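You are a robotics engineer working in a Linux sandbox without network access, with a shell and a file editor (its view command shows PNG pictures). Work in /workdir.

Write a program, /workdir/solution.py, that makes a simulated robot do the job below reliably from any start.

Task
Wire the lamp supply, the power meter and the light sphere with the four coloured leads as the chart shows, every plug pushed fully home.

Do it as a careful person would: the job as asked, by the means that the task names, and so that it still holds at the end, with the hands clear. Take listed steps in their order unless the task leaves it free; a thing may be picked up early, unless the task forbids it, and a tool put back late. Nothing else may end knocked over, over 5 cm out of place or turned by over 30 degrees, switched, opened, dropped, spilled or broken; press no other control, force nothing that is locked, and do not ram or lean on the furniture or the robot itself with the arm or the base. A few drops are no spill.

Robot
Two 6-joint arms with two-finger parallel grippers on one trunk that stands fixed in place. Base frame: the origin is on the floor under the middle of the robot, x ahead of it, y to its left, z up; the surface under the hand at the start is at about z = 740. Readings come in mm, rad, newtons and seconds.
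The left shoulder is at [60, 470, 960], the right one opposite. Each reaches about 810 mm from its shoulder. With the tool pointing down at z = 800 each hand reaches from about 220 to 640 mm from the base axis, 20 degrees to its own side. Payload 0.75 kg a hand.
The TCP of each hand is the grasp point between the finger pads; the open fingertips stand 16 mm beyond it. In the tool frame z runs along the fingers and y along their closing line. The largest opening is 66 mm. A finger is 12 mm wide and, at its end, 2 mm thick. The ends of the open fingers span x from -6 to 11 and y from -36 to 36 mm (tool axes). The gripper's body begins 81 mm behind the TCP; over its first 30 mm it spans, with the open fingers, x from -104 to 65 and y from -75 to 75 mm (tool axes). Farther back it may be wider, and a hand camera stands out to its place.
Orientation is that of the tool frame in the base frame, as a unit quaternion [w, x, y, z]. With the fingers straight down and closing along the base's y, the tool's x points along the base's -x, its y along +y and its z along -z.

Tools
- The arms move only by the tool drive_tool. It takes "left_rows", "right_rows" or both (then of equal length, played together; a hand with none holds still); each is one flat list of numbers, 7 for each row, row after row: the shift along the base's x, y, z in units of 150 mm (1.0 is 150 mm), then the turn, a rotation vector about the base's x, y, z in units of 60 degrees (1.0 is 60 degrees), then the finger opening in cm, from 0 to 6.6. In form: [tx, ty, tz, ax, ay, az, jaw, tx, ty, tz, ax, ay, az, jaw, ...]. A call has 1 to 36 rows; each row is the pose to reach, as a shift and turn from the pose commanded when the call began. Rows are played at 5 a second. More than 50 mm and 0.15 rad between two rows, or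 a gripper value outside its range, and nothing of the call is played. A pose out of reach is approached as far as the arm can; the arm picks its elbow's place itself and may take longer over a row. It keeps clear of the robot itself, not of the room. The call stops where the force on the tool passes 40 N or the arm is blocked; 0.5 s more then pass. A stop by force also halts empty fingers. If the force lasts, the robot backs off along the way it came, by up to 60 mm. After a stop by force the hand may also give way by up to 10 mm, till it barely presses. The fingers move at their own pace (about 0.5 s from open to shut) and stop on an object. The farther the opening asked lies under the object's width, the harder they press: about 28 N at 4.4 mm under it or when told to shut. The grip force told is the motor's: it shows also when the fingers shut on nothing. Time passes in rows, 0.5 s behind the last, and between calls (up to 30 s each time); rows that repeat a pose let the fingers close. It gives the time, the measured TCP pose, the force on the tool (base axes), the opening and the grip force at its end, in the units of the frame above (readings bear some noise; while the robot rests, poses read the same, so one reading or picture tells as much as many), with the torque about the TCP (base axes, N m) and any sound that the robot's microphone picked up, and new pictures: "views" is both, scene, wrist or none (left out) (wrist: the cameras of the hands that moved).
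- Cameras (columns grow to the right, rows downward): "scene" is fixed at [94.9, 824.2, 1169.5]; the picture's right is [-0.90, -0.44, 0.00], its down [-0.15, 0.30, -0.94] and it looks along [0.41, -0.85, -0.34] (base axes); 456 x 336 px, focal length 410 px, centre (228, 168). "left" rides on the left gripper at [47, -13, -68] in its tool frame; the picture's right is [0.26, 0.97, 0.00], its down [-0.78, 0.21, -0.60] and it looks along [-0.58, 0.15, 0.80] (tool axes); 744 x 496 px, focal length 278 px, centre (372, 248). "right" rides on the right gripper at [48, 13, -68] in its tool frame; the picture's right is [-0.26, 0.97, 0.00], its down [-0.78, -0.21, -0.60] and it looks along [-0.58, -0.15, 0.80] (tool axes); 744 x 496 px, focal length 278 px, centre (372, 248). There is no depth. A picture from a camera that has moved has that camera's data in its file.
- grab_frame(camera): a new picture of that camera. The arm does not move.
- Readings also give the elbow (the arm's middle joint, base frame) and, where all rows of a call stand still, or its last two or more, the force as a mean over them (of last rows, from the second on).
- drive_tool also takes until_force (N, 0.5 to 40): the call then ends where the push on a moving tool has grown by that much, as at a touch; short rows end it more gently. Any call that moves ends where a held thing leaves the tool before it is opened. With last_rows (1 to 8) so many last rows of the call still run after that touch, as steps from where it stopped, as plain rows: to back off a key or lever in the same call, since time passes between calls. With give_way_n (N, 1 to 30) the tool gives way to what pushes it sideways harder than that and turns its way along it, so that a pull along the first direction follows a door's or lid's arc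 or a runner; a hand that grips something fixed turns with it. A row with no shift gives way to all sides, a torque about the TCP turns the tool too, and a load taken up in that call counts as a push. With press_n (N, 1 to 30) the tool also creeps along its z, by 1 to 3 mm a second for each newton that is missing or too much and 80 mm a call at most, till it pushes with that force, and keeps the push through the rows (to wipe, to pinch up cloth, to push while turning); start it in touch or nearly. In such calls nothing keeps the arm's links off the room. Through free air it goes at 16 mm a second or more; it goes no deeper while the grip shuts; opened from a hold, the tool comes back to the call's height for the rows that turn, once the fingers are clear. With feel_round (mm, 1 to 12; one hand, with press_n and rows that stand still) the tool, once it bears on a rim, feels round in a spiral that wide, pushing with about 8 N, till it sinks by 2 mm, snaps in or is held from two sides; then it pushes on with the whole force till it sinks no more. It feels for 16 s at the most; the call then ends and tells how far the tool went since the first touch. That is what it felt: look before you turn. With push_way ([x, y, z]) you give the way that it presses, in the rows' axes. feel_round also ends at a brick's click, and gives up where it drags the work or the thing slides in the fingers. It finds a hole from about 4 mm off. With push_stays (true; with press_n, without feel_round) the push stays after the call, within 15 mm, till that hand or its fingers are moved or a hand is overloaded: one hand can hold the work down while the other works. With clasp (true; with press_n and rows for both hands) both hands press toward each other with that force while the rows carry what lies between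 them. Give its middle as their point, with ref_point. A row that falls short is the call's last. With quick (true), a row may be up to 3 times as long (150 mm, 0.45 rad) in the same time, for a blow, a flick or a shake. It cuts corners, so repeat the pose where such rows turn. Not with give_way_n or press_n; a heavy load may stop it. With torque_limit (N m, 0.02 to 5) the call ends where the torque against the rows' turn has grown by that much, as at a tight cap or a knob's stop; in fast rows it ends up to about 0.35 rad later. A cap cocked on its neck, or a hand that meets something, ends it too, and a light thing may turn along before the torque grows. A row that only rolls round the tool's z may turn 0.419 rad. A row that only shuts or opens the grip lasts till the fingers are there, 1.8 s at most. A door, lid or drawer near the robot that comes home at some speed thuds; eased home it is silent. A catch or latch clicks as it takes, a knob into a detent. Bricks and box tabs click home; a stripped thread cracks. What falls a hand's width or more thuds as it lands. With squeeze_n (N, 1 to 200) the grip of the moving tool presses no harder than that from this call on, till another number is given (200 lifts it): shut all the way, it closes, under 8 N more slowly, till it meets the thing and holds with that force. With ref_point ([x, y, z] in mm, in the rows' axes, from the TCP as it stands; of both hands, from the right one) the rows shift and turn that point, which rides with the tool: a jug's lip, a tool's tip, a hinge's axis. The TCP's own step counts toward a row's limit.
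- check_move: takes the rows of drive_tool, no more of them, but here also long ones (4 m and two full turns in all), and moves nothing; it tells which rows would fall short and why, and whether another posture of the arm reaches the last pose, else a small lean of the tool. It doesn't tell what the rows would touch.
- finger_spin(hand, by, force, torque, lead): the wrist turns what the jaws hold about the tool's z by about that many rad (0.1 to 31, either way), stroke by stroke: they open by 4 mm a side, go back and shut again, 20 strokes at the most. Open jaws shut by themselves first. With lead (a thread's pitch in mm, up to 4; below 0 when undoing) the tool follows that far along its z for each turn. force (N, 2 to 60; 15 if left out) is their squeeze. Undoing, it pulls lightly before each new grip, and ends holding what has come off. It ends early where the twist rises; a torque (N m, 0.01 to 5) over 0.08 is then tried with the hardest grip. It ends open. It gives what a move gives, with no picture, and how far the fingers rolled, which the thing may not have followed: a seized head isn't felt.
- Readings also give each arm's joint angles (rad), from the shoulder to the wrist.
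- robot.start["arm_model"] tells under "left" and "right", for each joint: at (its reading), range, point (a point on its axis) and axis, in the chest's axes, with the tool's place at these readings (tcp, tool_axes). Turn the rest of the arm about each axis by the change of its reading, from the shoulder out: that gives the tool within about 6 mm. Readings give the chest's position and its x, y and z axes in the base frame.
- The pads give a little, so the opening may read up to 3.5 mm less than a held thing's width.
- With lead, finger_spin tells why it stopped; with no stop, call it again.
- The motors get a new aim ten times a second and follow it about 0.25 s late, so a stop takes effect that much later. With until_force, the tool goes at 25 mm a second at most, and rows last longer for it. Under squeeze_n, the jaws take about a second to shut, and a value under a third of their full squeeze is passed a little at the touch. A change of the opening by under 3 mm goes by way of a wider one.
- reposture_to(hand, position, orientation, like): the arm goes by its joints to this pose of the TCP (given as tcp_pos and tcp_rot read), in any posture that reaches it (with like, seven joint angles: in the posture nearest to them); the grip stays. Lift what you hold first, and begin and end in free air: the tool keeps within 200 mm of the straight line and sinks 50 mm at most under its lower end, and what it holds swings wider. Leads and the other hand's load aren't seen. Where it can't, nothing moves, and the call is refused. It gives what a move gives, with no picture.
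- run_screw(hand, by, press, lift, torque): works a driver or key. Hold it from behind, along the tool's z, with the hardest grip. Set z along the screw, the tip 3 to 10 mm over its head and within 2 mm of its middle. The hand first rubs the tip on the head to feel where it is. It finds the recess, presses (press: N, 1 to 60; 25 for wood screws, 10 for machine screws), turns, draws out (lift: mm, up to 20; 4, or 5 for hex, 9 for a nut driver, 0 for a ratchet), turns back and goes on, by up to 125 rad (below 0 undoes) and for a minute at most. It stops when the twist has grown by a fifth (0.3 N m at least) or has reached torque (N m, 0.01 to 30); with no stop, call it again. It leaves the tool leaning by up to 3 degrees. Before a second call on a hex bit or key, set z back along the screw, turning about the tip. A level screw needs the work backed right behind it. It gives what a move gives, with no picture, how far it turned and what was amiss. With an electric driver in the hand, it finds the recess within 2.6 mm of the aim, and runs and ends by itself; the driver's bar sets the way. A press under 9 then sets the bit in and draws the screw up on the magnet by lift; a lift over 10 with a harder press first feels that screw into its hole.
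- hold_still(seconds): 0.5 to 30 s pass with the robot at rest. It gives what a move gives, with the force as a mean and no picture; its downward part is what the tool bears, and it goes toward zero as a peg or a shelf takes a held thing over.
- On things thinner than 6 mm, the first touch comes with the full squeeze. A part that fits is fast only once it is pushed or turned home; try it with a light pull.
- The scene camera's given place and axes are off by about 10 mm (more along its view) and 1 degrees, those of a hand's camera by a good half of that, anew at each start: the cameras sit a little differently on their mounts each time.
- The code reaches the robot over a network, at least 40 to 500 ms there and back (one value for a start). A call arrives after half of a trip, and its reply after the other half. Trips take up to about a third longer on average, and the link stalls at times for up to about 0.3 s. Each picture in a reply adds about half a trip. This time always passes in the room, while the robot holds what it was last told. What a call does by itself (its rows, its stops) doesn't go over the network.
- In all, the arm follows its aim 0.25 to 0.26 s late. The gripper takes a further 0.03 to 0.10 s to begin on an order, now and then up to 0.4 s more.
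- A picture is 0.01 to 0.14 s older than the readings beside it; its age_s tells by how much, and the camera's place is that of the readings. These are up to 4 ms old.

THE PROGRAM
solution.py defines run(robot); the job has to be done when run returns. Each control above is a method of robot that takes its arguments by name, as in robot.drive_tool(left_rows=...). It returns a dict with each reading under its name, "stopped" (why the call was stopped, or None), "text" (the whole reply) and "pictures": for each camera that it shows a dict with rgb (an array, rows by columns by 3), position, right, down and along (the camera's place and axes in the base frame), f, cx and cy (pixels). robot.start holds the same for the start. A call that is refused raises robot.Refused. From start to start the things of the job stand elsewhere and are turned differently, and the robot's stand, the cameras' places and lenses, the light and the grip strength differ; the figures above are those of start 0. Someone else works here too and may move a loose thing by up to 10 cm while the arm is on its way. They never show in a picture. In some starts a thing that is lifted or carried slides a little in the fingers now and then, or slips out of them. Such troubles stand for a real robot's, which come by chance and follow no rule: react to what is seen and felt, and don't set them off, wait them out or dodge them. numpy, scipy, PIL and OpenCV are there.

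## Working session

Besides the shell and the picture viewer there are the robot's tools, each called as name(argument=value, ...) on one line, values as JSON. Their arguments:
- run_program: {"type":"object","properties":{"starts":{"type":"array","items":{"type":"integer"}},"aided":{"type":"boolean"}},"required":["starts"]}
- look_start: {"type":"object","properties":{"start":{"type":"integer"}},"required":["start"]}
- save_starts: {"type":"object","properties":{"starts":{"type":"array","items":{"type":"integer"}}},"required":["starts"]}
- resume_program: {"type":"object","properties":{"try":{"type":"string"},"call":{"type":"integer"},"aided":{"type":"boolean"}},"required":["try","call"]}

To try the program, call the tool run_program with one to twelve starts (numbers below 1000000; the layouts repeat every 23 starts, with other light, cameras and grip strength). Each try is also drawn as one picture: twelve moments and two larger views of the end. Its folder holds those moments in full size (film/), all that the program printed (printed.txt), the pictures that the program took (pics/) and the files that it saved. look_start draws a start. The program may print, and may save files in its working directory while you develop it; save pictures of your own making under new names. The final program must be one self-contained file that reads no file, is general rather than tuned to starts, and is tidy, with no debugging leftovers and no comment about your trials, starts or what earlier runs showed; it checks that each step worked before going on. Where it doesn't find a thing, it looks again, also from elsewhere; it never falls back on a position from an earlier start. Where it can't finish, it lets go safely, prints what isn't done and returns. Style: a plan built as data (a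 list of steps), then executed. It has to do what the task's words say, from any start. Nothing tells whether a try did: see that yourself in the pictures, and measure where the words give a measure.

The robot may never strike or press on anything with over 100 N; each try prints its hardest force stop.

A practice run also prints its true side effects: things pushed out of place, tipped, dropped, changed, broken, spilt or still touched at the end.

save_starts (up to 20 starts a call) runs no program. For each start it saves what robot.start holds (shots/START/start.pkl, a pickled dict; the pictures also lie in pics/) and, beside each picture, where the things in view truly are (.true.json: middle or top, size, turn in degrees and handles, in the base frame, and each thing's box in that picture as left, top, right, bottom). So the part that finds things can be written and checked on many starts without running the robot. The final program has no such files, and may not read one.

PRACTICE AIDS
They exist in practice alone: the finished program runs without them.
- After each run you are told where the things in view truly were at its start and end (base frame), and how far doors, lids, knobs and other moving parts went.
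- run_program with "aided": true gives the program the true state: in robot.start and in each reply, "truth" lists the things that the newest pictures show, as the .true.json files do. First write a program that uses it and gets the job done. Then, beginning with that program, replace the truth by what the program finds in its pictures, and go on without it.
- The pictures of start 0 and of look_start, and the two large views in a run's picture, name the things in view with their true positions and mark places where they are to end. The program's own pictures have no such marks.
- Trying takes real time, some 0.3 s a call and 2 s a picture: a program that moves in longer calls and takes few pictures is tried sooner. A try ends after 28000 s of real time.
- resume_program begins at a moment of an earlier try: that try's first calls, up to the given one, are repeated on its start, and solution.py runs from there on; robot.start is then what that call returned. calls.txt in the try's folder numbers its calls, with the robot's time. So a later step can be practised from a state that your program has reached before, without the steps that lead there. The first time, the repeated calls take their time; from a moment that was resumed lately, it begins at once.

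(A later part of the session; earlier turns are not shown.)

```bash
cd /workdir && cat src/d_arm.py src/e_planning.py
```

```text
# ---------------------------------------------------------------- arms

def read_tool(reply, hand):
    w, x, y, z = reply[hand + "_tcp_rot"]
    return frame(reply[hand + "_tcp_pos"], Rotation.from_quat([x, y, z, w]).as_matrix())


def read_camera(picture):
    axes = np.transpose([picture["right"], picture["down"], picture["along"]])
    return frame(picture["position"], Rotation.from_matrix(axes).as_matrix())


def tool_pose(position, yaw=0.0, tilt=0.0, roll=0.0):
    """The tool with its fingers tilted forward from straight down."""
    return frame(position, turned(yaw, tilt, roll) @ FINGERS_DOWN)


HAND_POINTS = np.array([*itertools.product((-104, -60, -20, 20, 65), (-75, -37, 0, 37, 75), (-81, -111)),
                        *itertools.product((-55, 0, 55), (-55, 0, 55), (-150, -200, -250)),
                        *itertools.product((35, 62), (-28, 28), (-62,))], float)


def hand_clearance(tool, opening, boxes=CASES):
    """How far the hand, but for its fingertips, stays from the table, the sphere and the boxes."""
    fingers = np.reshape([np.linspace(solid[:4], solid[4:], 5)[1:] for solid in finger_solids(opening)], (-1, 3))
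    hand = np.r_[HAND_POINTS, fingers]
    points = carry(tool, hand)
    outside = np.maximum(boxes[:, 0] - points[:, None], points[:, None] - boxes[:, 1]).max(2)
    from_sphere = np.linalg.norm(points - SPHERE_CENTRE, axis=1) - SPHERE_RADIUS
    return min(outside.min(), points[hand[:, 2] < -20, 2].min(), from_sphere.min())


class Arm:
    """One arm, moved in true poses of the bench frame.

    Each joint trails its command by its friction, so each is commanded that much ahead of where it is to be.
    """
    FRICTION = np.array([0.003, 0.014, 0.0105, 0.002, 0.005, 0.002])
    STICKING = np.array([0.007, 0.020, 0.015, 0.010, 0.010, 0.012])
    STIFFNESS = np.array([80, 220, 300, 70, 150, 60]) * 1000.0

    def __init__(self, robot, hand):
        self.robot, self.hand = robot, hand
        self.side = 1 if hand == "left" else -1
        self.chain = Chain(robot.start, hand)
        self.told_mount = inverse(read_tool(robot.start, hand)) @ read_camera(robot.start["pictures"][hand])
        self.calibration = Calibration(self.chain, self.told_mount)
        self.jaw = OPEN
        self.read(robot.start)
        self.aim = self.angles.copy()
        self.parked = False

    def read(self, reply):
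        self.reply = reply
        self.angles = self.chain.sharpen(reply[self.hand + "_joint angles"], read_tool(reply, self.hand))
        self.opening = reply[self.hand + "_grip_width"]
        self.force = np.array(reply.get(self.hand + "_mean force", reply[self.hand + "_force"]))

    @property
    def tool(self):
        return self.calibration.tool(self.angles)

    def heard(self, sound):
        return sound in self.reply.get("heard", "")

    def look(self):
        """A picture from where the hand is."""
        picture = self.robot.grab_frame(camera=self.hand)["pictures"][self.hand]
        pose = read_camera(picture) @ inverse(self.told_mount)
        self.angles = self.chain.sharpen(self.reply[self.hand + "_joint angles"], pose)
        view = View(picture, self.angles, self.opening)
        self.calibration.place(view)
        return view

    def room(self, tool):
        """How far the joints stay from their ends, and the wrist from lying straight or turning over (rad).

        A low hand near the robot's own stand counts as having little room too.
        """
        angles = self.calibration.angles(tool, self.chain.rest, margin=0.0)
        if angles is None:
            return -1.0
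        ends = np.abs(angles[:, None] - self.chain.limits).min()
        stand = (carry(inverse(self.calibration.base()) @ tool, (0, 0, -75))[::2] - STAND_ZONE).max()
        return min(ends, 0.7 * (angles[4] - 0.13), 0.2 * (2.6 - abs(angles[3])), stand / 120)

    def within_reach(self, tool):
        """This pose, drawn toward the arm's own side and if need be set upright, until it is easy and clear."""
        home = carry(self.calibration.base(), [290, 300 * self.side, 0])
        for upright, share in itertools.product((0, 0.3, 0.6, 1), np.arange(0, 1, 0.06)):
            pose = shifted(blend(tool, tool_pose(tool[:3, 3]), upright), (home - tool[:3, 3]) * [share, share, 0])
            if self.room(pose) > 0.06 and hand_clearance(pose, OPEN) > 20:
                return pose
        raise Trouble(f"the {self.hand} hand cannot get near {np.round(tool[:3, 3])}")

    def gaze(self, point, distance, tilt=15.0, yaw=0.0):
        """A pose from which the camera sees a point below the fingers."""
        tool = tool_pose((0, 0, 0), yaw, tilt)
        sight = self.calibration.mount[:3, 3] + distance * unit(np.array([-0.27, 0.07 * self.side, 1]))
        return self.within_reach(shifted(tool, point - carry(tool, sight)))

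    def path(self, poses, pace):
        """Joint angles through the poses, slowing at the end. The tool goes straight, and the wrist turns evenly."""
        stations = [self.angles]
        for pose in poses:
            angles = self.calibration.angles(pose, stations[-1], margin=-0.02)
            stations.append(angles if angles is not None and angles[4] > 0 else self.solve(pose, self.chain.rest))
        tools = np.array([self.chain.forward(angles) for angles in stations])
        steps = np.array([difference(a, b) for a, b in zip(tools, tools[1:])])
        rows = np.max([np.linalg.norm(steps[:, :3], axis=1) / pace,
                       np.linalg.norm(steps[:, 3:], axis=1) / min(0.11, pace / 150),
                       np.abs(np.diff(stations, axis=0)).max(1) / 0.22], 0)
        marks = np.r_[0, np.cumsum(rows + 1e-6)]
        speeds = np.r_[0.5, np.ones(int(marks[-1])), 0.5, 0.2]
        times = np.cumsum(speeds) / speeds.sum() * marks[-1]
        between = np.transpose([np.interp(times, marks, column) for column in np.c_[tools[:, :3, 3], stations].T])
        return [self.chain.reach(row[:3], row[3:]) for row in between]

    def solve(self, tool, near):
        angles = self.calibration.angles(tool, near, margin=-0.02)
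        if angles is None:
            raise Trouble(f"the {self.hand} hand cannot reach {np.round(tool[:3, 3])}")
        return angles

    def move(self, *poses, pace=35.0, jaw=None):
        self.follow(self.path(poses, pace), jaw)
        self.aim = self.angles + np.clip(self.aim - self.angles, -self.STICKING, self.STICKING)

    def follow(self, track, jaw=None):
        """Go through joint angles. A hand that meets something goes back the way it came."""
        track = [self.angles] + track
        ahead, aims = np.clip(self.aim - self.angles, -self.FRICTION, self.FRICTION), []
        for before, angles in zip(track, track[1:]):
            ahead = np.clip(ahead + 20 * (angles - before), -self.FRICTION, self.FRICTION)
            aims.append(angles + ahead)
        self.command(aims, jaw)
        stop = self.reply["stopped"]
        if stop and ("force" in stop or "blocked" in stop):
            self.command(track[np.linalg.norm(np.array(track) - self.angles, axis=1).argmin()::-1])
            raise Bump(f"the {self.hand} hand met something on its way")
        if stop:
            raise Trouble(f"the {self.hand} hand lost what it held")

    def stroke(self, tool, run_up, jaw=None):
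        """Draw back and come up to a pose, always in the same rhythm, so that friction acts the same each time."""
        shares = (0.6, 1, 1, 0.85, 0.6, 0.35, 0.15, 0.04, 0, 0)
        self.follow([self.solve(shifted(tool, -share * np.array(run_up)), self.angles) for share in shares], jaw)

    def approach(self, tool, run_up, jaw):
        """Come to a pose in strokes. The first ends short of it, and each makes up for the miss of the last."""
        correction = np.zeros(3)
        for short in (0.5, 0, 0, 0):
            goal = shifted(tool, -short * np.array(run_up))
            self.stroke(shifted(goal, correction), run_up, jaw)
            miss = (goal - self.tool)[:3, 3]
            miss[2] = max(miss[2], 0.5) if self.grounded else miss[2]
            if not short and np.linalg.norm(miss) < 1.5:
                break
            correction += np.clip(miss, -6, 6)

    def push(self, shift, force, point):
        """Go on by a shift, and bear with so much more force at a point of the tool.

        The joints are not equally soft, so each is commanded ahead by its own share of the load.
        """
        pose, jacobian = self.chain.jacobian(self.angles)
        load = jacobian.T @ np.r_[force, np.cross(pose[:3, :3] @ point, force)] / self.STIFFNESS
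        change = self.solve(shifted(self.tool, shift), self.angles) - self.angles + load
        shares = np.r_[np.linspace(0, 1, 3 + int(np.linalg.norm(shift) / 2))[1:], 1, 1]
        self.command(self.aim + np.outer(shares, change))

    @property
    def grounded(self):
        """Whether the hand bears on something below it."""
        return self.force[2] > 9

    def relax(self):
        self.command([(self.aim + self.angles) / 2, self.angles, self.angles])

    def grip(self, jaw):
        self.command([self.aim, self.aim], jaw)

    def command(self, aims, jaw=None):
        """Play joint aims as rows of the drive tool."""
        self.jaw, self.parked = self.jaw if jaw is None else jaw, False
        origin = last = self.chain.forward(self.aim)
        rows = []
        for count, aim in enumerate(np.clip(aims, *(self.chain.limits + [0.01, -0.01]).T), 1):
            goal = self.chain.forward(aim)
            step = difference(last, goal)
            parts = 1 + int(max(np.linalg.norm(step[:3]) / 48, np.linalg.norm(step[3:]) / 0.14))
            for part in range(1, parts + 1):
                pose = blend(last, goal, part / parts)
                rows += [*(pose[:3, 3] - origin[:3, 3]) / 150,
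                         *rot_vector(pose[:3, :3] @ origin[:3, :3].T) / np.radians(60), self.jaw / 10]
            last, self.aim = goal, aim
            if len(rows) >= 7 * 30 or count == len(aims):
                self.read(self.robot.drive_tool(**{self.hand + "_rows": [float(value) for value in rows]}))
                if self.reply["stopped"] or any("out of reach" in key for key in self.reply):
                    self.aim = self.angles.copy()
                    return
                origin, rows = goal, []


# ---------------------------------------------------------------- planning

GRASP_OPENING = 24.0
HOVER_OPENING = 36.0
TIP_GAP = 1.5
CARRY_HEIGHT = 72.0
TAUT = 280.0


@dataclass
class Grasp:
    """How an arm takes a lying plug: the fingers' tilt along it, their roll about it, and from which end."""
    arm: Arm
    tilt: float
    roll: float = 0.0
    yaw: float = 0.0
    cost: float = 0.0

    def tool(self, plug, along=-3.0):
        """The tool's pose with the fingertips beside the plug's body, nearly down to its underside."""
        axes = turned(0, self.tilt) @ FINGERS_DOWN
        tips = frame(-np.array([(axes @ PAD_MIDDLE)[0], 0, (axes @ FINGERTIP)[2] + BODY_HALF[2]]), axes)
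        rise = max(TIP_GAP, 0.5 * GRASP_OPENING * np.sin(np.radians(abs(self.roll))))
        return plug @ frame((along, 0, rise), turned(self.yaw, 0, self.roll)) @ tips

    def above(self, plug):
        return shifted(self.tool(plug), level(plug)[:3, :3] @ turned(self.yaw) @ [-18, 0, 30])

    def awkwardness(self, plug, boxes):
        return max(pose_cost(self.arm, [self.tool(plug)], boxes),
                   pose_cost(self.arm, [self.above(plug)], boxes, HOVER_OPENING))


def pose_cost(arm, tools, boxes, opening=GRASP_OPENING):
    """What speaks against these poses: joints near their ends and little room round the hand."""
    clearance = min(hand_clearance(tool, opening, boxes) for tool in tools)
    room = min(arm.room(tool) for tool in tools) if clearance > 4 else -1
    return np.inf if room < 0.04 else max(0, 0.2 - room) * 12 + max(0, 14 - clearance) / 8


def tilt_cost(tilt):
    return abs(tilt - 23) / 12


def best_grasp(arm, tilt, plug, boxes, yaw=0.0):
    best = Grasp(arm, tilt, cost=np.inf)
    for roll in (0, -10, 10, -20, 20, -28, 28):
        grasp = Grasp(arm, tilt, roll, yaw, (roll / 14) ** 2)
        if grasp.cost < best.cost:
            grasp.cost += grasp.awkwardness(plug, boxes)
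            best = min(best, grasp, key=lambda option: option.cost)
    return best


def best_roll(arm, held, socket):
    """The cost and the roll about the pin with which an arm best puts a plug, held like this, into a socket."""
    best = (np.inf, 0.0)
    for roll in -arm.side * np.array([0, 8, -8, 16, -16, 24, 32]):
        if (roll / 22) ** 2 < best[0]:
            tools = [plug_in(socket, depth, roll) @ inverse(held) for depth in (-25, PIN_LENGTH + 3)]
            best = min(best, ((roll / 22) ** 2 + pose_cost(arm, tools, CASES), roll))
    across = abs(carry(arm.calibration.base(), arm.chain.points[0])[1] - SOCKET_Y[socket])
    return best[0] + max(0, across - 400) / 60, best[1]


def direct_grasp(arms, plug, socket, boxes):
    """The best grasp with which a plug can go straight into a socket, or None."""
    best = None
    for arm, tilt in itertools.product(arms, (23, 29, 35, 41, 15)):
        cost = tilt_cost(tilt) + best_roll(arm, inverse(Grasp(arm, tilt).tool(np.eye(4))), socket)[0]
        if cost < (best.cost if best else 6):
            grasp = best_grasp(arm, tilt, plug, boxes)
            grasp.cost += cost
            best = grasp if grasp.cost < (best.cost if best else 6) else best
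    return best


def cable_course(plug, other):
    """Roughly where the cable between two plugs runs, seen from above."""
    ends = [carry(pose, (RELIEF_END, 0, 0))[:2] for pose in (plug, other)]
    t = np.linspace(0, 1, 33)[:, None]
    for bulge in range(240, -1, -10):
        course = ((1 - t) ** 2 * ((1 + 2 * t) * ends[0] - 3 * t * bulge * plug[:2, 0])
                  + t ** 2 * ((3 - 2 * t) * ends[1] - 3 * (1 - t) * bulge * other[:2, 0]))
        if np.linalg.norm(np.diff(course, axis=0), axis=1).sum() <= CABLE_LENGTH:
            break
    return np.r_[[plug[:2, 3]], course, [other[:2, 3]]]


def gaps(points, others):
    """How far each of the points is from the nearest of the others."""
    return np.linalg.norm(np.reshape(points, (-1, 1, 2)) - others, axis=2).min(1)


def nearness(points, others, within):
    return max(0.0, 1 - gaps(points, others).min() / within)


def in_front_of(socket):
    return np.array([(x, SOCKET_Y[socket]) for x in range(-120, 0, 10)])


def other_end(socket):
    return sum(LEAD_SOCKETS[SOCKET_COLOUR[socket]]) - socket


def dragged(plug, socket):
    """Where a loose plug comes to lie when the other end of its lead goes into a socket."""
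    side = np.sign(plug[1, 3] - SOCKET_Y[socket])
    if abs(plug[1, 3] - SOCKET_Y[socket]) < TAUT:
        return plug
    return frame((min(plug[0, 3] - 15, -70), SOCKET_Y[socket] + side * TAUT, BODY_HALF[2]), turned(side * 65))


def trailed(plug, start, stop):
    """Where a plug comes to lie when a spot of its cable is dragged from one pose to another."""
    middle, length = plug[:2, 3], apart(plug, start)
    for hand in np.linspace(start[:2, 3], stop[:2, 3], 8):
        way = unit(middle - hand)
        middle = hand + length * way
    return frame((*middle, BODY_HALF[2]), turned(np.degrees(np.arctan2(way[1], way[0]))))


def best_order(lying, seated, layers):
    """The order of the sockets in which the leads get least in each other's way.

    lying is {socket: its loose plug}; of two ends, the one with the higher layer lies on top. An end that is lifted
    from under another lead winds round it, which leads that are bound for opposite sides are too short for.
    """
    def end(socket, done):
        if socket in done:
            return plug_in(socket, PIN_LENGTH)
        plug = lying.get(socket)
        pulled = plug is not None and other_end(socket) in done and other_end(socket) not in seated
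        return dragged(plug, other_end(socket)) if pulled else plug

    @functools.cache
    def course(socket, done):
        plug, partner = end(socket, done), end(other_end(socket), done)
        return plug[None, :2, 3] if partner is None else cable_course(plug, partner)

    def leg(socket, done):
        return course(socket, done & {socket, other_end(socket)})[:20]

    @functools.cache
    def step_cost(socket, done):
        own, partner = leg(socket, done), other_end(socket)
        cost = sum(3 * nearness(own[0], in_front_of(k), 45) for k in done)
        for other in (done | set(lying)) - {socket, partner}:
            moved = other in done and other not in seated
            on_top = 1 if moved else (1 + np.sign(layers[other] - layers[socket])) / 2
            crossing = min(1, 1.5 * nearness(own, leg(other, done), 25))
            cost += on_top * crossing * (6 if SOCKET_Y[other] * SOCKET_Y[socket] < 0 else 0.5 if other in done else 2.5)
            cost += (0.7 + 2.3 * on_top) * nearness(own[0], leg(other, done), 40)
        if partner in lying and partner not in done:
            span = (lying[partner][1, 3] - SOCKET_Y[socket]) * np.sign(socket - partner)
            cost += max(0, span - 220) / 60 + min(6, max(0, 70 - span) / 20)
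        return cost

    @functools.cache
    def rest(done, last):
        options = []
        for socket in set(lying) - done:
            cost, order = rest(done | {socket}, socket)
            detour = 0 if last is None else abs(SOCKET_Y[socket] - SOCKET_Y[last]) / 2000
            options.append((cost + step_cost(socket, done) + detour, [socket] + order))
        return min(options, default=(0, []))

    return rest(frozenset(seated), None)[1]
```

```bash
cd /workdir && sed -n 1,330p src/f_job.py
```

```text
# ---------------------------------------------------------------- the job

# Places to look from, for the left hand (mirrored for the right): x, y, z, yaw, tilt.
FIRST_LOOKS = [(-175, 110, 155, 0, 45), (-200, 60, 140, -10, 50), (-170, 200, 160, -15, 48), (-210, 160, 130, 10, 50)]
FURTHER_LOOKS = [(-150, 90, 120, -15, 25), (-130, 220, 110, 15, 30), (-160, 170, 190, 0, 0), (-190, 310, 220, 0, 0),
                 (-190, 40, 220, -10, 0)]
# Places to look at a plug in its socket from: distance, tilt, yaw.
SOCKET_LOOKS = [(150, 22, 0), (150, 30, 25), (150, 30, -25)]
SURE = 0.62
HOME = PIN_LENGTH - 1.5
PATIENCE = 3
# The stretch of a plug's axis that no other lead may cover, by how often the plug has been drawn out.
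CLEAR_STRETCH = [(-36, 15), (-22, 15), (-5, 15)]
RUN_UP = (18, 0, 0)


def spiral(count):
    """Where to aim, beside the middle of a socket, after so many well aimed misses."""
    return 0.6 * np.sqrt(max(count - 1, 0)) * np.array([0, np.sin(2.4 * count), np.cos(2.4 * count)])


@dataclass
class Sighting:
    """A plug that was seen lying on the table."""
    pose: np.ndarray
    trust: float


@dataclass
class Hold:
    """A plug between the fingers, with its pose in the tool frame and the place on the table that it came from.

    The idle force is what the joints' friction makes the arm read while it moves freely toward the socket.
    """
    socket: int
    grasp: Grasp
    pose: np.ndarray
    origin: np.ndarray
    idle_force: np.ndarray = None

    @property
    def arm(self):
        return self.grasp.arm

    @property
    def colour(self):
        return SOCKET_COLOUR[self.socket]

    @property
    def plug(self):
        return self.arm.tool @ self.pose

    def tool_for(self, plug):
        return plug @ inverse(self.pose)

    def push(self, travel, force):
        """Push the plug on, and bear on it with this force along x but none from the side, which would jam the pin."""
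        borne = self.idle_force - self.arm.force
        self.arm.push((travel, 0, 0), (force, 0, 0) - borne, carry(self.pose, (BODY_HALF[0], 0, 0)))

    def press_in(self, travel, still_held):
        """Push ever harder until the plug snaps in or goes no farther. False if a stop or a slip cuts that short."""
        for force in range(13, 26, 2):
            self.push(travel, force)
            if self.arm.heard("snap") and not self.arm.reply["stopped"]:
                self.push(1.5, max(force, 15))
                break
            if self.arm.reply["stopped"] or not still_held():
                return False
            if np.linalg.norm(self.idle_force - (force, 0, 0)) > 31:
                break
            travel = 2
        return not self.arm.reply["stopped"]

    def check_pressed(self):
        """See that the plug has not jammed in the mouth of its socket. Gives whether the fingers still have a hold."""
        self.check()
        if pin_tip(self.plug)[0] < 8 or abs(pitch_of(self.plug)) > 9:
            raise Trouble(f"the {self.colour} plug jams in the mouth of {SOCKETS[self.socket]}")
        return carry(inverse(self.pose), PAD_MIDDLE)[0] < 7

    def check(self):
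        """See how the plug lies in the fingers now. Gives the picture."""
        view = self.arm.look()
        flat_sides = 10 < self.arm.opening < 13.5
        plug = find_held_plug(view, self.colour, view.tool @ self.pose) if flat_sides else None
        if plug is None:
            raise Trouble(f"the {self.colour} plug is not properly in the fingers")
        seen = inverse(view.tool) @ plug
        slid = np.linalg.norm(pin_tip(seen) - pin_tip(self.pose)) > 1
        self.pose = seen if slid else blend(self.pose, seen, 0.5)
        if leads_over(view, self.colour, plug).sum() > 12:
            raise Snag(f"another lead rides on the {self.colour} plug")
        return view

    def check_alone(self):
        """See that no other lead has come up with the plug: it would stay in place in the picture as the hand rises."""
        before = None
        for rise in (26, 22, 0):
            seen = leads_over(self.arm.look(), self.colour, self.plug, self.arm.calibration.table_edge())
            if before is not None:
                seen *= before.any((0, 1))
                if np.minimum(cv2.dilate(before, np.ones((17, 17))), seen).sum() > 12:
                    raise Snag(f"another lead hangs over the {self.colour} plug")
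            if seen.sum() < 12 or not rise:
                return
            before = seen
            self.arm.move(shifted(self.arm.tool, (0, 0, rise)), pace=14)

    def roll_for_socket(self):
        """The roll about the pin with which the plug goes in; Trouble if it is not held well enough for that."""
        cost, roll = best_roll(self.arm, self.pose, self.socket)
        pads = carry(inverse(self.pose), PAD_MIDDLE)
        if cost == np.inf or not -14 < pads[0] < 6.5 or abs(pads[1]) > 1.5 or pads[2] > 5:
            raise Trouble(f"the {self.colour} plug sits badly in the fingers")
        return roll


class Job:
    """What is known of the bench, and the actions that the plan names.

    depths tells how deep the plug in each socket was seen to sit. A plug whose pressing was cut short, or whose lead
    has been tugged at since, is unsure until it has been pressed again.
    """

    def __init__(self, robot):
        self.arms = {hand: Arm(robot, hand) for hand in HANDS}
        self.ready = []
        self.lying = {colour: [] for colour in WIRING}
        self.depths = {}
        self.unsure = set()
        self.layers = np.zeros(len(SOCKETS))
        self.mishaps = [0] * len(SOCKETS)
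        self.draws = [0] * len(SOCKETS)
        self.hold = None

    def undone(self):
        return [socket for socket in range(len(SOCKETS)) if self.depths.get(socket, 0) < HOME or socket in self.unsure]

    # ------------------------------------------------------------ moving about

    def boxes(self):
        """The instruments and the plugs in their sockets."""
        plugs = [socket_point(socket) + [(-45, -9, -9), (0, 9, 9)] for socket in self.depths]
        return np.array([*CASES, *plugs])

    def travel(self, arm, tool, jaw=OPEN):
        """Take an empty hand to a pose, over the leads and away from the instruments; the other arm makes room."""
        for other in self.arms.values():
            if other is not arm:
                self.park(other.hand)
        arm.move(*self.way_round(arm, tool), tool, jaw=jaw)

    def way_round(self, arm, tool):
        if apart(arm.tool, tool) < 30:
            return []
        raised = [shifted(pose, np.array([-0.4, 0, 1]) * max(0, 90 - pose[2, 3])) for pose in (arm.tool, tool)]
        middle = [arm.within_reach(blend(*raised, share)) for share in (0.25, 0.5, 0.75)]
        return [pose if arm.room(pose) > 0.03 else arm.within_reach(pose) for pose in (raised[0], *middle, raised[1])]

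    def park(self, hand):
        arm = self.arms[hand]
        if not arm.parked:
            tool = arm.calibration.base() @ tool_pose((290, 400 * arm.side, 1000), 0, 10)
            arm.move(*self.way_round(arm, tool), tool, pace=45, jaw=OPEN)
            arm.parked = True

    # ------------------------------------------------------------ looking

    def calibrate(self, hand):
        """Find the row of sockets, and from it how this arm and its camera truly stand."""
        arm, views = self.arms[hand], []
        calibration = arm.calibration
        calibration.restart(self.ready[0].calibration.values[:2] if self.ready else None)

        def look(x, y, z, yaw, tilt):
            self.travel(arm, arm.within_reach(tool_pose((x, y * arm.side, z), yaw * arm.side, tilt)))
            views.append(arm.look())
            if len(views) in (1, 4):
                calibration.mount = fit_mount(views, arm.told_mount)
            calibration.place(views[-1])
            return views[-1], find_rings(views[-1])

        for place in FIRST_LOOKS:
            named = name_rings(*look(*place))
            if named:
                break
        else:
            raise Trouble(f"the {hand} camera does not find the row of sockets")
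        misfit = calibration.add(views[-1], named)
        for place in FURTHER_LOOKS:
            named = match_rings(*look(*place), 25)
            misfit = calibration.add(views[-1], named) if named else misfit
        if misfit > 1.2 or len(calibration.sightings) < 4:
            raise Trouble(f"the {hand} camera's pictures of the sockets do not agree")
        self.ready.append(arm)
        for view in views:
            calibration.place(view)
            self.observe(view)

    def missing(self, colour):
        return sum(socket not in self.depths for socket in LEAD_SOCKETS[colour])

    def known(self, colour, trust=SURE):
        """The plugs of a lead that are known to lie on the table, from left to right."""
        best = sorted(self.lying[colour], key=lambda seen: -seen.trust)[:self.missing(colour)]
        return sorted((seen.pose for seen in best if seen.trust > trust), key=lambda pose: -pose[1, 3])

    def ends(self, colour):
        """The poses of a lead's plugs, in their sockets or on the table."""
        return [plug_in(k, PIN_LENGTH) for k in LEAD_SOCKETS[colour] if k in self.depths] + self.known(colour, 0.5)

    def observe(self, view):
        """Bring what is known of the lying plugs up to date. Gives what the picture shows: {colour: [pose]}."""
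        sight, shown = table_in_sight(view, self.boxes()), {}
        for colour in filter(self.missing, WIRING):
            found = [Sighting(pose, trust) for trust, pose in LooseSearch(view, colour, sight).find_all()]
            for old in self.lying[colour]:
                same = [new for new in found if apart(new.pose, old.pose) < 14]
                body = view.project(carry(old.pose, [(x, 0, 3) for x in range(-20, 13, 4)]))
                gone = sample(sight, body).min() > 0.99 and sample(view.masks[colour], body).mean() < 0.3
                if same and same[0].pose[:3, 0] @ old.pose[:3, 0] > 0.9:
                    same[0].trust = max(same[0].trust, old.trust)
                elif not gone and not (same and same[0].trust > min(SURE, old.trust)):
                    found = [new for new in found if all(new is not twin for twin in same)] + [old]
            fresh = [seen for seen in found if all(seen is not old for old in self.lying[colour])]
            self.lying[colour], shown[colour] = found, [seen.pose for seen in fresh if seen.trust > SURE]
        return shown

    def note(self, colour, plug, trust):
        others = [seen for seen in self.lying[colour] if apart(seen.pose, plug) > 20]
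        self.lying[colour] = others + [Sighting(plug, trust)]

    def doubt(self, colour):
        for seen in self.lying[colour]:
            seen.trust = min(seen.trust, SURE)

    def look_at(self, point, distance, tilt=15.0, yaw=0.0):
        """A picture of a point, by the arm at work if that is near enough."""
        def handicap(arm):
            return -arm.side * carry(inverse(arm.calibration.base()), point)[1] + 160 * arm.parked

        if not self.ready:
            raise Trouble("neither hand has found the instruments")
        arm = min(self.ready, key=handicap)
        self.travel(arm, arm.gaze(point, distance, tilt, yaw))
        return arm.look()

    def find(self, colour):
        """Look until a lead's loose plugs are known: first where they may be, then all over the table."""
        hints = sorted(self.lying[colour], key=lambda seen: -seen.trust)[:3]
        middle = SOCKET_Y[LEAD_SOCKETS[colour]].mean()
        across = sorted(range(-420, 421, 140), key=lambda y: (y * middle < 0, abs(y - middle)))
        looks = [(seen.pose[:3, 3], 230, 10, 0) for seen in hints]
        looks += [((x, y, 0), 260, tilt, 0) for y in across for x, tilt in ((-90, 15), (-210, -10))]
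        looks += [(seen.pose[:3, 3], 190, 20, yaw) for seen in hints for yaw in (-35, 35)]
        for point, distance, tilt, yaw in looks:
            if len(self.known(colour)) == self.missing(colour):
                return self.known(colour)
            self.observe(self.look_at(np.array(point, float), distance, tilt, yaw))
        plugs = self.known(colour) or self.known(colour, 0.3)
        if not plugs:
            raise Trouble(f"no loose {colour} plug is to be seen")
        return plugs

    def plug_for(self, socket):
        return self.find(SOCKET_COLOUR[socket])[0 if socket < other_end(socket) else -1]

    def compare(self, colours):
        """If two leads cross, see which of them lies on top."""
        courses = [cable_course(*ends) for ends in map(self.ends, colours) if len(ends) == 2]
        if len(courses) == 2 and gaps(*courses).min() < 20:
            point = np.r_[courses[0][gaps(*courses).argmin()], 0]
            verdicts = (upper_lead(self.look_at(point, distance, -10), colours, point) for distance in (200, 160))
            upper = next(filter(None, verdicts), None)
            for colour in colours if upper else ():
                self.layers[LEAD_SOCKETS[colour]] += 1 if colour == upper else -1

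    # ------------------------------------------------------------ taking and laying down

    def hover(self, colour, plug, grasp):
        """Bring the open hand over a loose plug. Gives a picture from there and the plug's pose in it."""
        for _ in range(4):
            if grasp.awkwardness(resting(plug), self.boxes()) == np.inf:
                raise Trouble(f"the {colour} plug needs another grasp")
            self.travel(grasp.arm, grasp.above(resting(plug)), jaw=HOVER_OPENING)
            view = grasp.arm.look()
            shown = [pose for pose in self.observe(view)[colour] if apart(pose, plug) < 40]
            before, plug = plug, shown[0] if shown else LooseSearch(view, colour, view.clear).track(plug)
            if plug is None:
                self.doubt(colour)
                raise Trouble(f"the {colour} plug is not where it was")
            self.note(colour, before, 0.0)
            self.note(colour, plug, 1.0)
            if apart(before, plug) < 12 and before[:3, 0] @ plug[:3, 0] > 0.96:
                break
        return view, plug

    def take(self, socket, plug, grasp):
        """Pick a plug up. The first stroke ends above it and shows by how much the arm misses."""
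        arm, colour = grasp.arm, SOCKET_COLOUR[socket]
        view, plug = self.hover(colour, plug, grasp)
        along, correction = free_spot(view, colour, plug), np.zeros(3)
        self.doubt(colour)
        for height, most in ((12, 12), (0, 3), (0, 1.5), (0, 0)):
            goal = shifted(grasp.tool(resting(plug), along), (0, 0, height))
            arm.stroke(shifted(goal, correction), (0, 0, -20), jaw=GRASP_OPENING)
            view = arm.look()
            correction += np.clip((goal - view.tool)[:3, 3], (-most, -most, 0.5 if arm.grounded else -most), 12)
            search = LooseSearch(view, colour, view.clear)
            seen = search.track(plug)
            plug = plug if seen is None else seen
            if search.covered(plug, *CLEAR_STRETCH[min(self.draws[socket], 2)]):
                raise Snag(f"another lead lies over the {colour} plug")
            miss = (grasp.tool(resting(plug), along) - view.tool)[:3, 3]
            if np.linalg.norm(miss[:2]) < 3.5 and (-3 if arm.grounded else -1.8) < miss[2] < 2.5:
                break
        arm.grip(0)
        self.note(colour, plug, 0.0)
        self.hold = Hold(socket, grasp, between_pads(inverse(arm.tool) @ plug), resting(plug))
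        if arm.opening < 3 or arm.reply["stopped"]:
            raise Trouble(f"the fingers did not close on the {colour} plug")
        arm.move(shifted(arm.tool, (0, 0, 10)), shifted(grasp.above(resting(plug)), (0, 0, 8)), pace=14)
        self.hold.check_alone()
        self.layers[socket] = self.layers.max() + 1

    def carry_to(self, goal):
        """Carry the held plug to a pose, over the other leads and clear of the plugs that are in."""
        def raised(plug):
            return shifted(plug, (min(0, -65 - plug[0, 3]), 0, CARRY_HEIGHT - plug[2, 3]))
```

```bash
cd /workdir && sed -n 331,600p src/f_job.py; cat src/g_main.py
```

```text
        hold = self.hold
        way = [goal] if apart(hold.plug, goal) < 30 else [raised(hold.plug), raised(goal), goal]
        hold.arm.move(*map(hold.tool_for, way), pace=20)

    def others(self, socket):
        """Where the other leads run, and the cables of the plugs that are in, seen from above."""
        leads = map(self.ends, WIRING.keys() - {SOCKET_COLOUR[socket]})
        return [cable_course(*ends) for ends in leads if len(ends) == 2] + [in_front_of(k) for k in self.depths]

    def place_costs(self, socket, plug, places):
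        """What speaks against each of these poses on the table, for a plug that is bound for a socket."""
        partners = [end for end in self.ends(SOCKET_COLOUR[socket]) if apart(end, plug) > 20]
        others, edge = self.others(socket), self.ready[0].calibration.table_edge()

        def cost(place):
            spans = [(partner[1, 3] - place[1, 3]) * np.sign(socket - other_end(socket)) for partner in partners]
            return (sum(4 * nearness(place[:2, 3], points, 45) for points in others) + abs(heading(place)) / 40
                    + sum(max(0, span - 230, 70 - span) / 25 for span in spans) + max(0, edge + 70 - place[0, 3]) / 4
                    + abs(place[1, 3] - SOCKET_Y[socket]) / 150 + abs(place[0, 3] + 90) / 150)

        return np.array([cost(place) for place in places])

    def free_places(self, socket, plug):
        """Poses on the table for a plug that is bound for a socket, the best first."""
        places = np.array([frame((x, SOCKET_Y[socket] + y, BODY_HALF[2]), turned(yaw)) for x in (-70, -105, -140, -175)
                           for y in range(-300, 301, 25) for yaw in (0, -30, 30, -70, 70)])
        return places[self.place_costs(socket, plug, places).argsort()[:300]]

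    def can_lay(self, grasp, plug, place):
        return (pose_cost(grasp.arm, [grasp.tool(place)], self.boxes()) < 1.6
                and grasp.arm.room(shifted(grasp.tool(blend(plug, place, 0.5)), (0, 0, 50))) > 0.03)

    def better_place(self, socket, plug):
        """A grasp and a pose on the table that bring a plug within one move of its socket, or at least nearer."""
        grasps = [best_grasp(arm, tilt, plug, self.boxes(), yaw) for arm in self.ready for yaw in (0, 180)
                  for tilt in (23, 5, 36, -12)]
        grasps = sorted((grasp for grasp in grasps if grasp.cost < np.inf),
                        key=lambda grasp: grasp.cost + tilt_cost(grasp.tilt) / 3 + grasp.yaw / 200)
        fallback = None
        for place in self.free_places(socket, plug):
            if apart(place, plug) > 40 or place[:3, 0] @ plug[:3, 0] < 0.8:
                grasp = next((grasp for grasp in grasps[:6] if self.can_lay(grasp, plug, place)), None)
                if grasp and direct_grasp(self.ready, place, socket, self.boxes()):
                    return grasp, place
                fallback = fallback or (grasp and (grasp, place))
        if not fallback:
            raise Snag(f"the {SOCKET_COLOUR[socket]} plug lies where no hand can take it")
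        return fallback

    def lay_down(self, place):
        hold, arm = self.hold, self.hold.arm
        goal = hold.grasp.tool(place) @ hold.pose
        goal = shifted(goal, (0, 0, -min(carry(goal, np.r_[BODY, RELIEF, PIN])[:, 2].min(), 1)))
        self.carry_to(shifted(goal, (0, 0, 15)))
        arm.move(hold.tool_for(goal), pace=6)
        arm.grip(GRASP_OPENING)
        self.hold = None
        self.note(hold.colour, place, SURE)
        arm.move(shifted(arm.tool, (0, 0, 35)), pace=12)

    def strain(self, socket, behind, hand):
        """What speaks against taking a lead here by a spot this far behind its plug: it may tug at the other end."""
        if other_end(socket) not in self.depths:
            return 0.0
        anchor = plug_in(other_end(socket), PIN_LENGTH + RELIEF_END)
        slack = CABLE_LENGTH - RELIEF_END - behind - apart(anchor, hand)
        return np.inf if slack < 20 else max(0, 50 - slack) / 6

    def drags(self, socket, plug, view):
        """Ways to drag a plug by its cable: cost, grasp, where it is taken and let go, and where the plug ends."""
        others, boxes, edge = self.others(socket), self.boxes(), self.ready[0].calibration.table_edge()
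        for spot_cost, spot in LooseSearch(view, SOCKET_COLOUR[socket], view.clear).trace_cable(plug):
            grasp = min((best_grasp(arm, 15, spot, boxes, yaw) for arm in self.ready for yaw in (0, 180)),
                        key=lambda option: option.cost)
            behind = apart(spot, plug)
            stops = [spot @ frame(axes=turned(yaw)) @ frame((-length, 0, 12))
                     for yaw in range(-75, 76, 25) for length in (45, 70, 95, 120)]
            places = [trailed(plug, spot, stop) for stop in stops]
            for stop, place, cost in zip(stops, places, self.place_costs(socket, plug, places)):
                way = np.linspace(spot[:2, 3], stop[:2, 3], 8)[2:]
                cost += sum(3 * nearness(way, points, 30) for points in others) + max(0, 70 - apart(place, plug)) / 10
                cost += pose_cost(grasp.arm, [grasp.tool(stop)], boxes) + max(0, edge + 60 - stop[0, 3]) / 10
                yield cost + spot_cost + grasp.cost + self.strain(socket, behind, stop), grasp, spot, stop, place

    def draw_out(self, socket):
        """Take the cable some way behind a plug, and drag the plug clear of whatever lies over or beside it."""
        colour, plug = SOCKET_COLOUR[socket], self.plug_for(socket)
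        self.mishaps[socket], self.draws[socket] = 0, self.draws[socket] + 1
        view = self.look_at(carry(level(plug), (-70, 0, 0)), 200, 0)
        cost, grasp, spot, stop, place = min(self.drags(socket, plug, view), key=lambda drag: drag[0])
        if cost == np.inf:
            raise Trouble(f"the {colour} cable lies where no hand can take it")
        arm = grasp.arm
        self.travel(arm, grasp.above(spot), jaw=GRASP_OPENING)
        arm.approach(shifted(grasp.tool(spot), (0, 0, 1.5)), (0, 0, -20), jaw=18)
        arm.grip(9)
        for _ in range(4):
            if not arm.grounded:
                arm.push((0, 0, -1), (0, 0, -2), FINGERTIP)
        arm.grip(0)
        self.doubt(colour)
        if arm.opening < 1.5:
            raise Snag(f"the fingers did not close on the {colour} cable")
        arm.move(shifted(arm.tool, (0, 0, 12)), grasp.tool(stop), pace=12)
        self.note(colour, plug, 0.0)
        self.note(colour, place, SURE)
        self.open_hands()

    def let_go(self, caught):
        """After a mishap: lay down what a hand holds, in a free place or, if it is caught, back where it was."""
        hold = self.hold
        in_socket = hold and pin_tip(hold.plug)[0] > -5 and apart(hold.plug, plug_in(hold.socket, 5)) < 20
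        if hold and hold.arm.opening > 3:
            if in_socket:
                hold.arm.move(shifted(hold.arm.tool, (-35, 0, 0)), pace=6)
            places = (place for place in self.free_places(hold.socket, hold.plug)
                      if self.can_lay(hold.grasp, level(hold.plug), place))
            self.lay_down(hold.origin if caught else next(places, hold.origin))
        elif hold:
            self.note(hold.colour, shifted(hold.plug, (0, 0, BODY_HALF[2] - hold.plug[2, 3])), 0.1)
            if in_socket:
                self.depths[hold.socket] = 0.0
        self.open_hands()

    def open_hands(self):
        self.hold = None
        for arm in self.ready:
            if arm.jaw == 0:
                arm.grip(GRASP_OPENING)
            if arm.tool[2, 3] < 60:
                arm.move(arm.tool @ frame((0, 0, -30)), pace=12)

    # ------------------------------------------------------------ plugging in

    def connect(self, socket):
        """Fetch the plug for a socket and push it home. One that keeps giving trouble is first drawn into the open."""
        try:
            if socket in self.depths:
                self.inspect(socket)
            else:
                if self.mishaps[socket] >= PATIENCE:
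                    self.draw_out(socket)
                self.fetch(socket)
                self.enter()
                self.insert()
            if socket in self.undone():
                self.push_home(socket)
        except Trouble as trouble:
            if isinstance(trouble, Bump) and other_end(socket) in self.depths:
                self.unsure.add(other_end(socket))
            self.mishaps[socket] += PATIENCE if isinstance(trouble, Snag) else 1
            raise

    def fetch(self, socket):
        """Take the plug so that it can go into its socket; if it lies badly for that, first lay it elsewhere."""
        for _ in range(4):
            plug = self.plug_for(socket)
            grasp = direct_grasp(self.ready, resting(plug), socket, self.boxes())
            if grasp:
                return self.take(socket, plug, grasp)
            grasp, place = self.better_place(socket, resting(plug))
            self.take(socket, plug, grasp)
            self.lay_down(place)
        raise Trouble(f"the {SOCKET_COLOUR[socket]} plug does not come within reach of its socket")

    def enter(self):
        """Bring the pin of the held plug into the mouth of its socket."""
        hold, arm, socket = self.hold, self.hold.arm, self.hold.socket
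        view, hole = hold.check(), socket_point(socket)
        roll = hold.roll_for_socket()

        def tool_at(depth):
            return hold.tool_for(shifted(plug_in(socket, depth, roll), hole - socket_point(socket)))

        self.carry_to(plug_in(socket, -30, roll))
        peek = shifted(tool_at(-16), best_peek(view, hold.pose, tool_at(-16), hole))
        arm.stroke(peek, RUN_UP)
        correction = (peek - arm.tool)[:3, 3]
        hole = find_hole(hold.check(), hole, hold.plug, 4.0)
        depth, misses = -4.0, 0
        for _ in range(24):
            hold.roll_for_socket()
            arm.stroke(shifted(tool_at(depth), correction), RUN_UP)
            hole = find_hole(hold.check(), hole, hold.plug, 2.0)
            tip = pin_tip(hold.plug) - hole
            hold.idle_force = arm.force if depth < 0 else hold.idle_force
            if depth > 0 and np.linalg.norm(tip[1:] - spiral(misses)[1:]) < 1.5:
                arm.push((7.5 - np.clip(tip[0], 2, 4), 0, 0), (2, 0, 0), pin_tip(hold.pose))
                hold.check()
                if pin_tip(hold.plug)[0] > 5:
                    return
                misses += 1
            error = spiral(misses) + [depth, 0, 0] - tip
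            if depth < 0:
                correction += error * (1 if np.linalg.norm(error[1:]) > 1.2 else 0.7)
                depth = 3.5 if np.linalg.norm(error[1:]) < 1.2 else depth
            else:
                correction[1:] += 0.5 * np.clip(error[1:], -2.5, 2.5)
        raise Trouble(f"the {hold.colour} plug does not find the socket {SOCKETS[socket]}")

    def insert(self):
        hold = self.hold
        if not hold.press_in(PIN_LENGTH + 1 - pin_tip(hold.plug)[0], hold.check_pressed):
            self.unsure.add(hold.socket)
        self.hold, self.depths[hold.socket] = None, 0.0
        self.release(hold.arm, hold.socket)

    def release(self, arm, socket):
        """Let go of a plug in its socket, and see how deep it sits."""
        arm.relax()
        arm.grip(32)
        arm.move(arm.tool @ frame((0, 0, -35)), pace=12)
        self.judge(arm.look(), socket)

    def judge(self, view, socket):
        """Measure how deep the plug in a socket sits; from more places if this picture leaves any doubt."""
        more = (self.look_at(socket_point(socket) - [20, 0, 0], *place) for place in SOCKET_LOOKS)
        depths = []
        for picture in itertools.chain([view], more):
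            plug = find_seated_plug(picture, SOCKET_COLOUR[socket], socket)
            depths += [] if plug is None else [pin_tip(plug)[0]]
            if depths and np.median(depths) > HOME + 0.6:
                break
        if not depths:
            self.depths.pop(socket, None)
            raise Trouble(f"there is no {SOCKET_COLOUR[socket]} plug in {SOCKETS[socket]}")
        self.depths[socket] = np.median(depths)

    def take_seated(self, socket, along):
        """Close the fingers on a plug in its socket, this far from the middle of its body."""
        below = frame((-90, SOCKET_Y[socket], BODY_HALF[2]))
        holds = [Hold(socket, grasp, inverse(grasp.tool(frame((0, 0, -4)), along)), below)
                 for grasp in itertools.starmap(Grasp, itertools.product(self.ready, (23, 30, 37)))]
        hold = min(holds, key=lambda hold: best_roll(hold.arm, hold.pose, socket)[0] + 0.5 * hold.arm.parked)
        tool = hold.tool_for(plug_in(socket, self.depths[socket], best_roll(hold.arm, hold.pose, socket)[1]))
        self.travel(hold.arm, tool @ frame((0, 0, -35)), jaw=32)
        hold.arm.move(shifted(tool, (-5, 0, 0)), pace=10)
        hold.arm.approach(tool, (12, 0, 0), jaw=28)
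        hold.idle_force = hold.arm.force
        hold.arm.grip(0)
        return hold

    def push_home(self, socket):
        """Take a plug that is partly in by its neck, so that the fingers bear on the back of its body, and push.

        If that does not bring it home, something is in between: it is taken again, to be pulled out.
        """
        hold = self.take_seated(socket, RELIEF_END + 2.5)
        hold.press_in(3, lambda: hold.arm.opening > 2)
        self.unsure.discard(socket)
        self.release(hold.arm, socket)
        if self.depths[socket] < HOME:
            self.hold = self.take_seated(socket, -3)
            del self.depths[socket]
            raise Trouble(f"the plug in {SOCKETS[socket]} does not go fully home")

    def inspect(self, socket):
        self.judge(self.look_at(socket_point(socket) - [20, 0, 0], 150, 22), socket)


# ---------------------------------------------------------------- the plan

@dataclass
class Step:
    action: str
    target: object
    tries: int = 2

    def __str__(self):
        names = SOCKETS[self.target] if self.target in SOCKET_COLOUR else self.target
        return f"{self.action} {' and '.join(np.atleast_1d(names))}"


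SURVEY = [Step("find", colour, tries=1) for colour in WIRING]
PREPARATION = [*(Step("calibrate", hand) for hand in HANDS), *SURVEY,
               *(Step("compare", colours, tries=1) for colours in itertools.combinations(WIRING, 2))]
INSPECTION = [Step("inspect", socket, tries=1) for socket in range(len(SOCKETS))]
FINISH = [Step("park", hand) for hand in HANDS]
ROUNDS = 5


def wiring_plan(job):
    """The steps that are still needed, as things stand."""
    lying = {}
    for colour, sockets in LEAD_SOCKETS.items():
        lying.update(zip([socket for socket in sockets if socket not in job.depths], job.known(colour)))
    order = best_order(lying, job.depths, job.layers)
    order += [socket for socket in job.undone() if socket not in order]
    return [Step("connect", socket, tries=5) for socket in order] + INSPECTION


def execute(robot, job, steps):
    for step in steps:
        for _ in range(step.tries):
            try:
                getattr(job, step.action)(step.target)
                print(f"{step}: done")
                break
            except (Trouble, robot.Refused) as trouble:
                print(f"{step}: {trouble}")
                recover(robot, job, isinstance(trouble, Snag))


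def recover(robot, job, caught):
    for way_out in (lambda: job.let_go(caught), lambda: job.let_go(True), job.open_hands):
        try:
            return way_out()
        except (Trouble, robot.Refused) as trouble:
            print(f"letting go: {trouble}")


def run(robot):
    job = Job(robot)
    execute(robot, job, PREPARATION)
    for _ in range(ROUNDS):
        if job.ready and job.undone():
            execute(robot, job, SURVEY)
            execute(robot, job, wiring_plan(job))
    execute(robot, job, FINISH)
    for socket in job.undone():
        print(f"Not done: the {SOCKET_COLOUR[socket]} plug is not home in {SOCKETS[socket]}.")
    if not job.undone():
        print("All eight plugs are home.")
```

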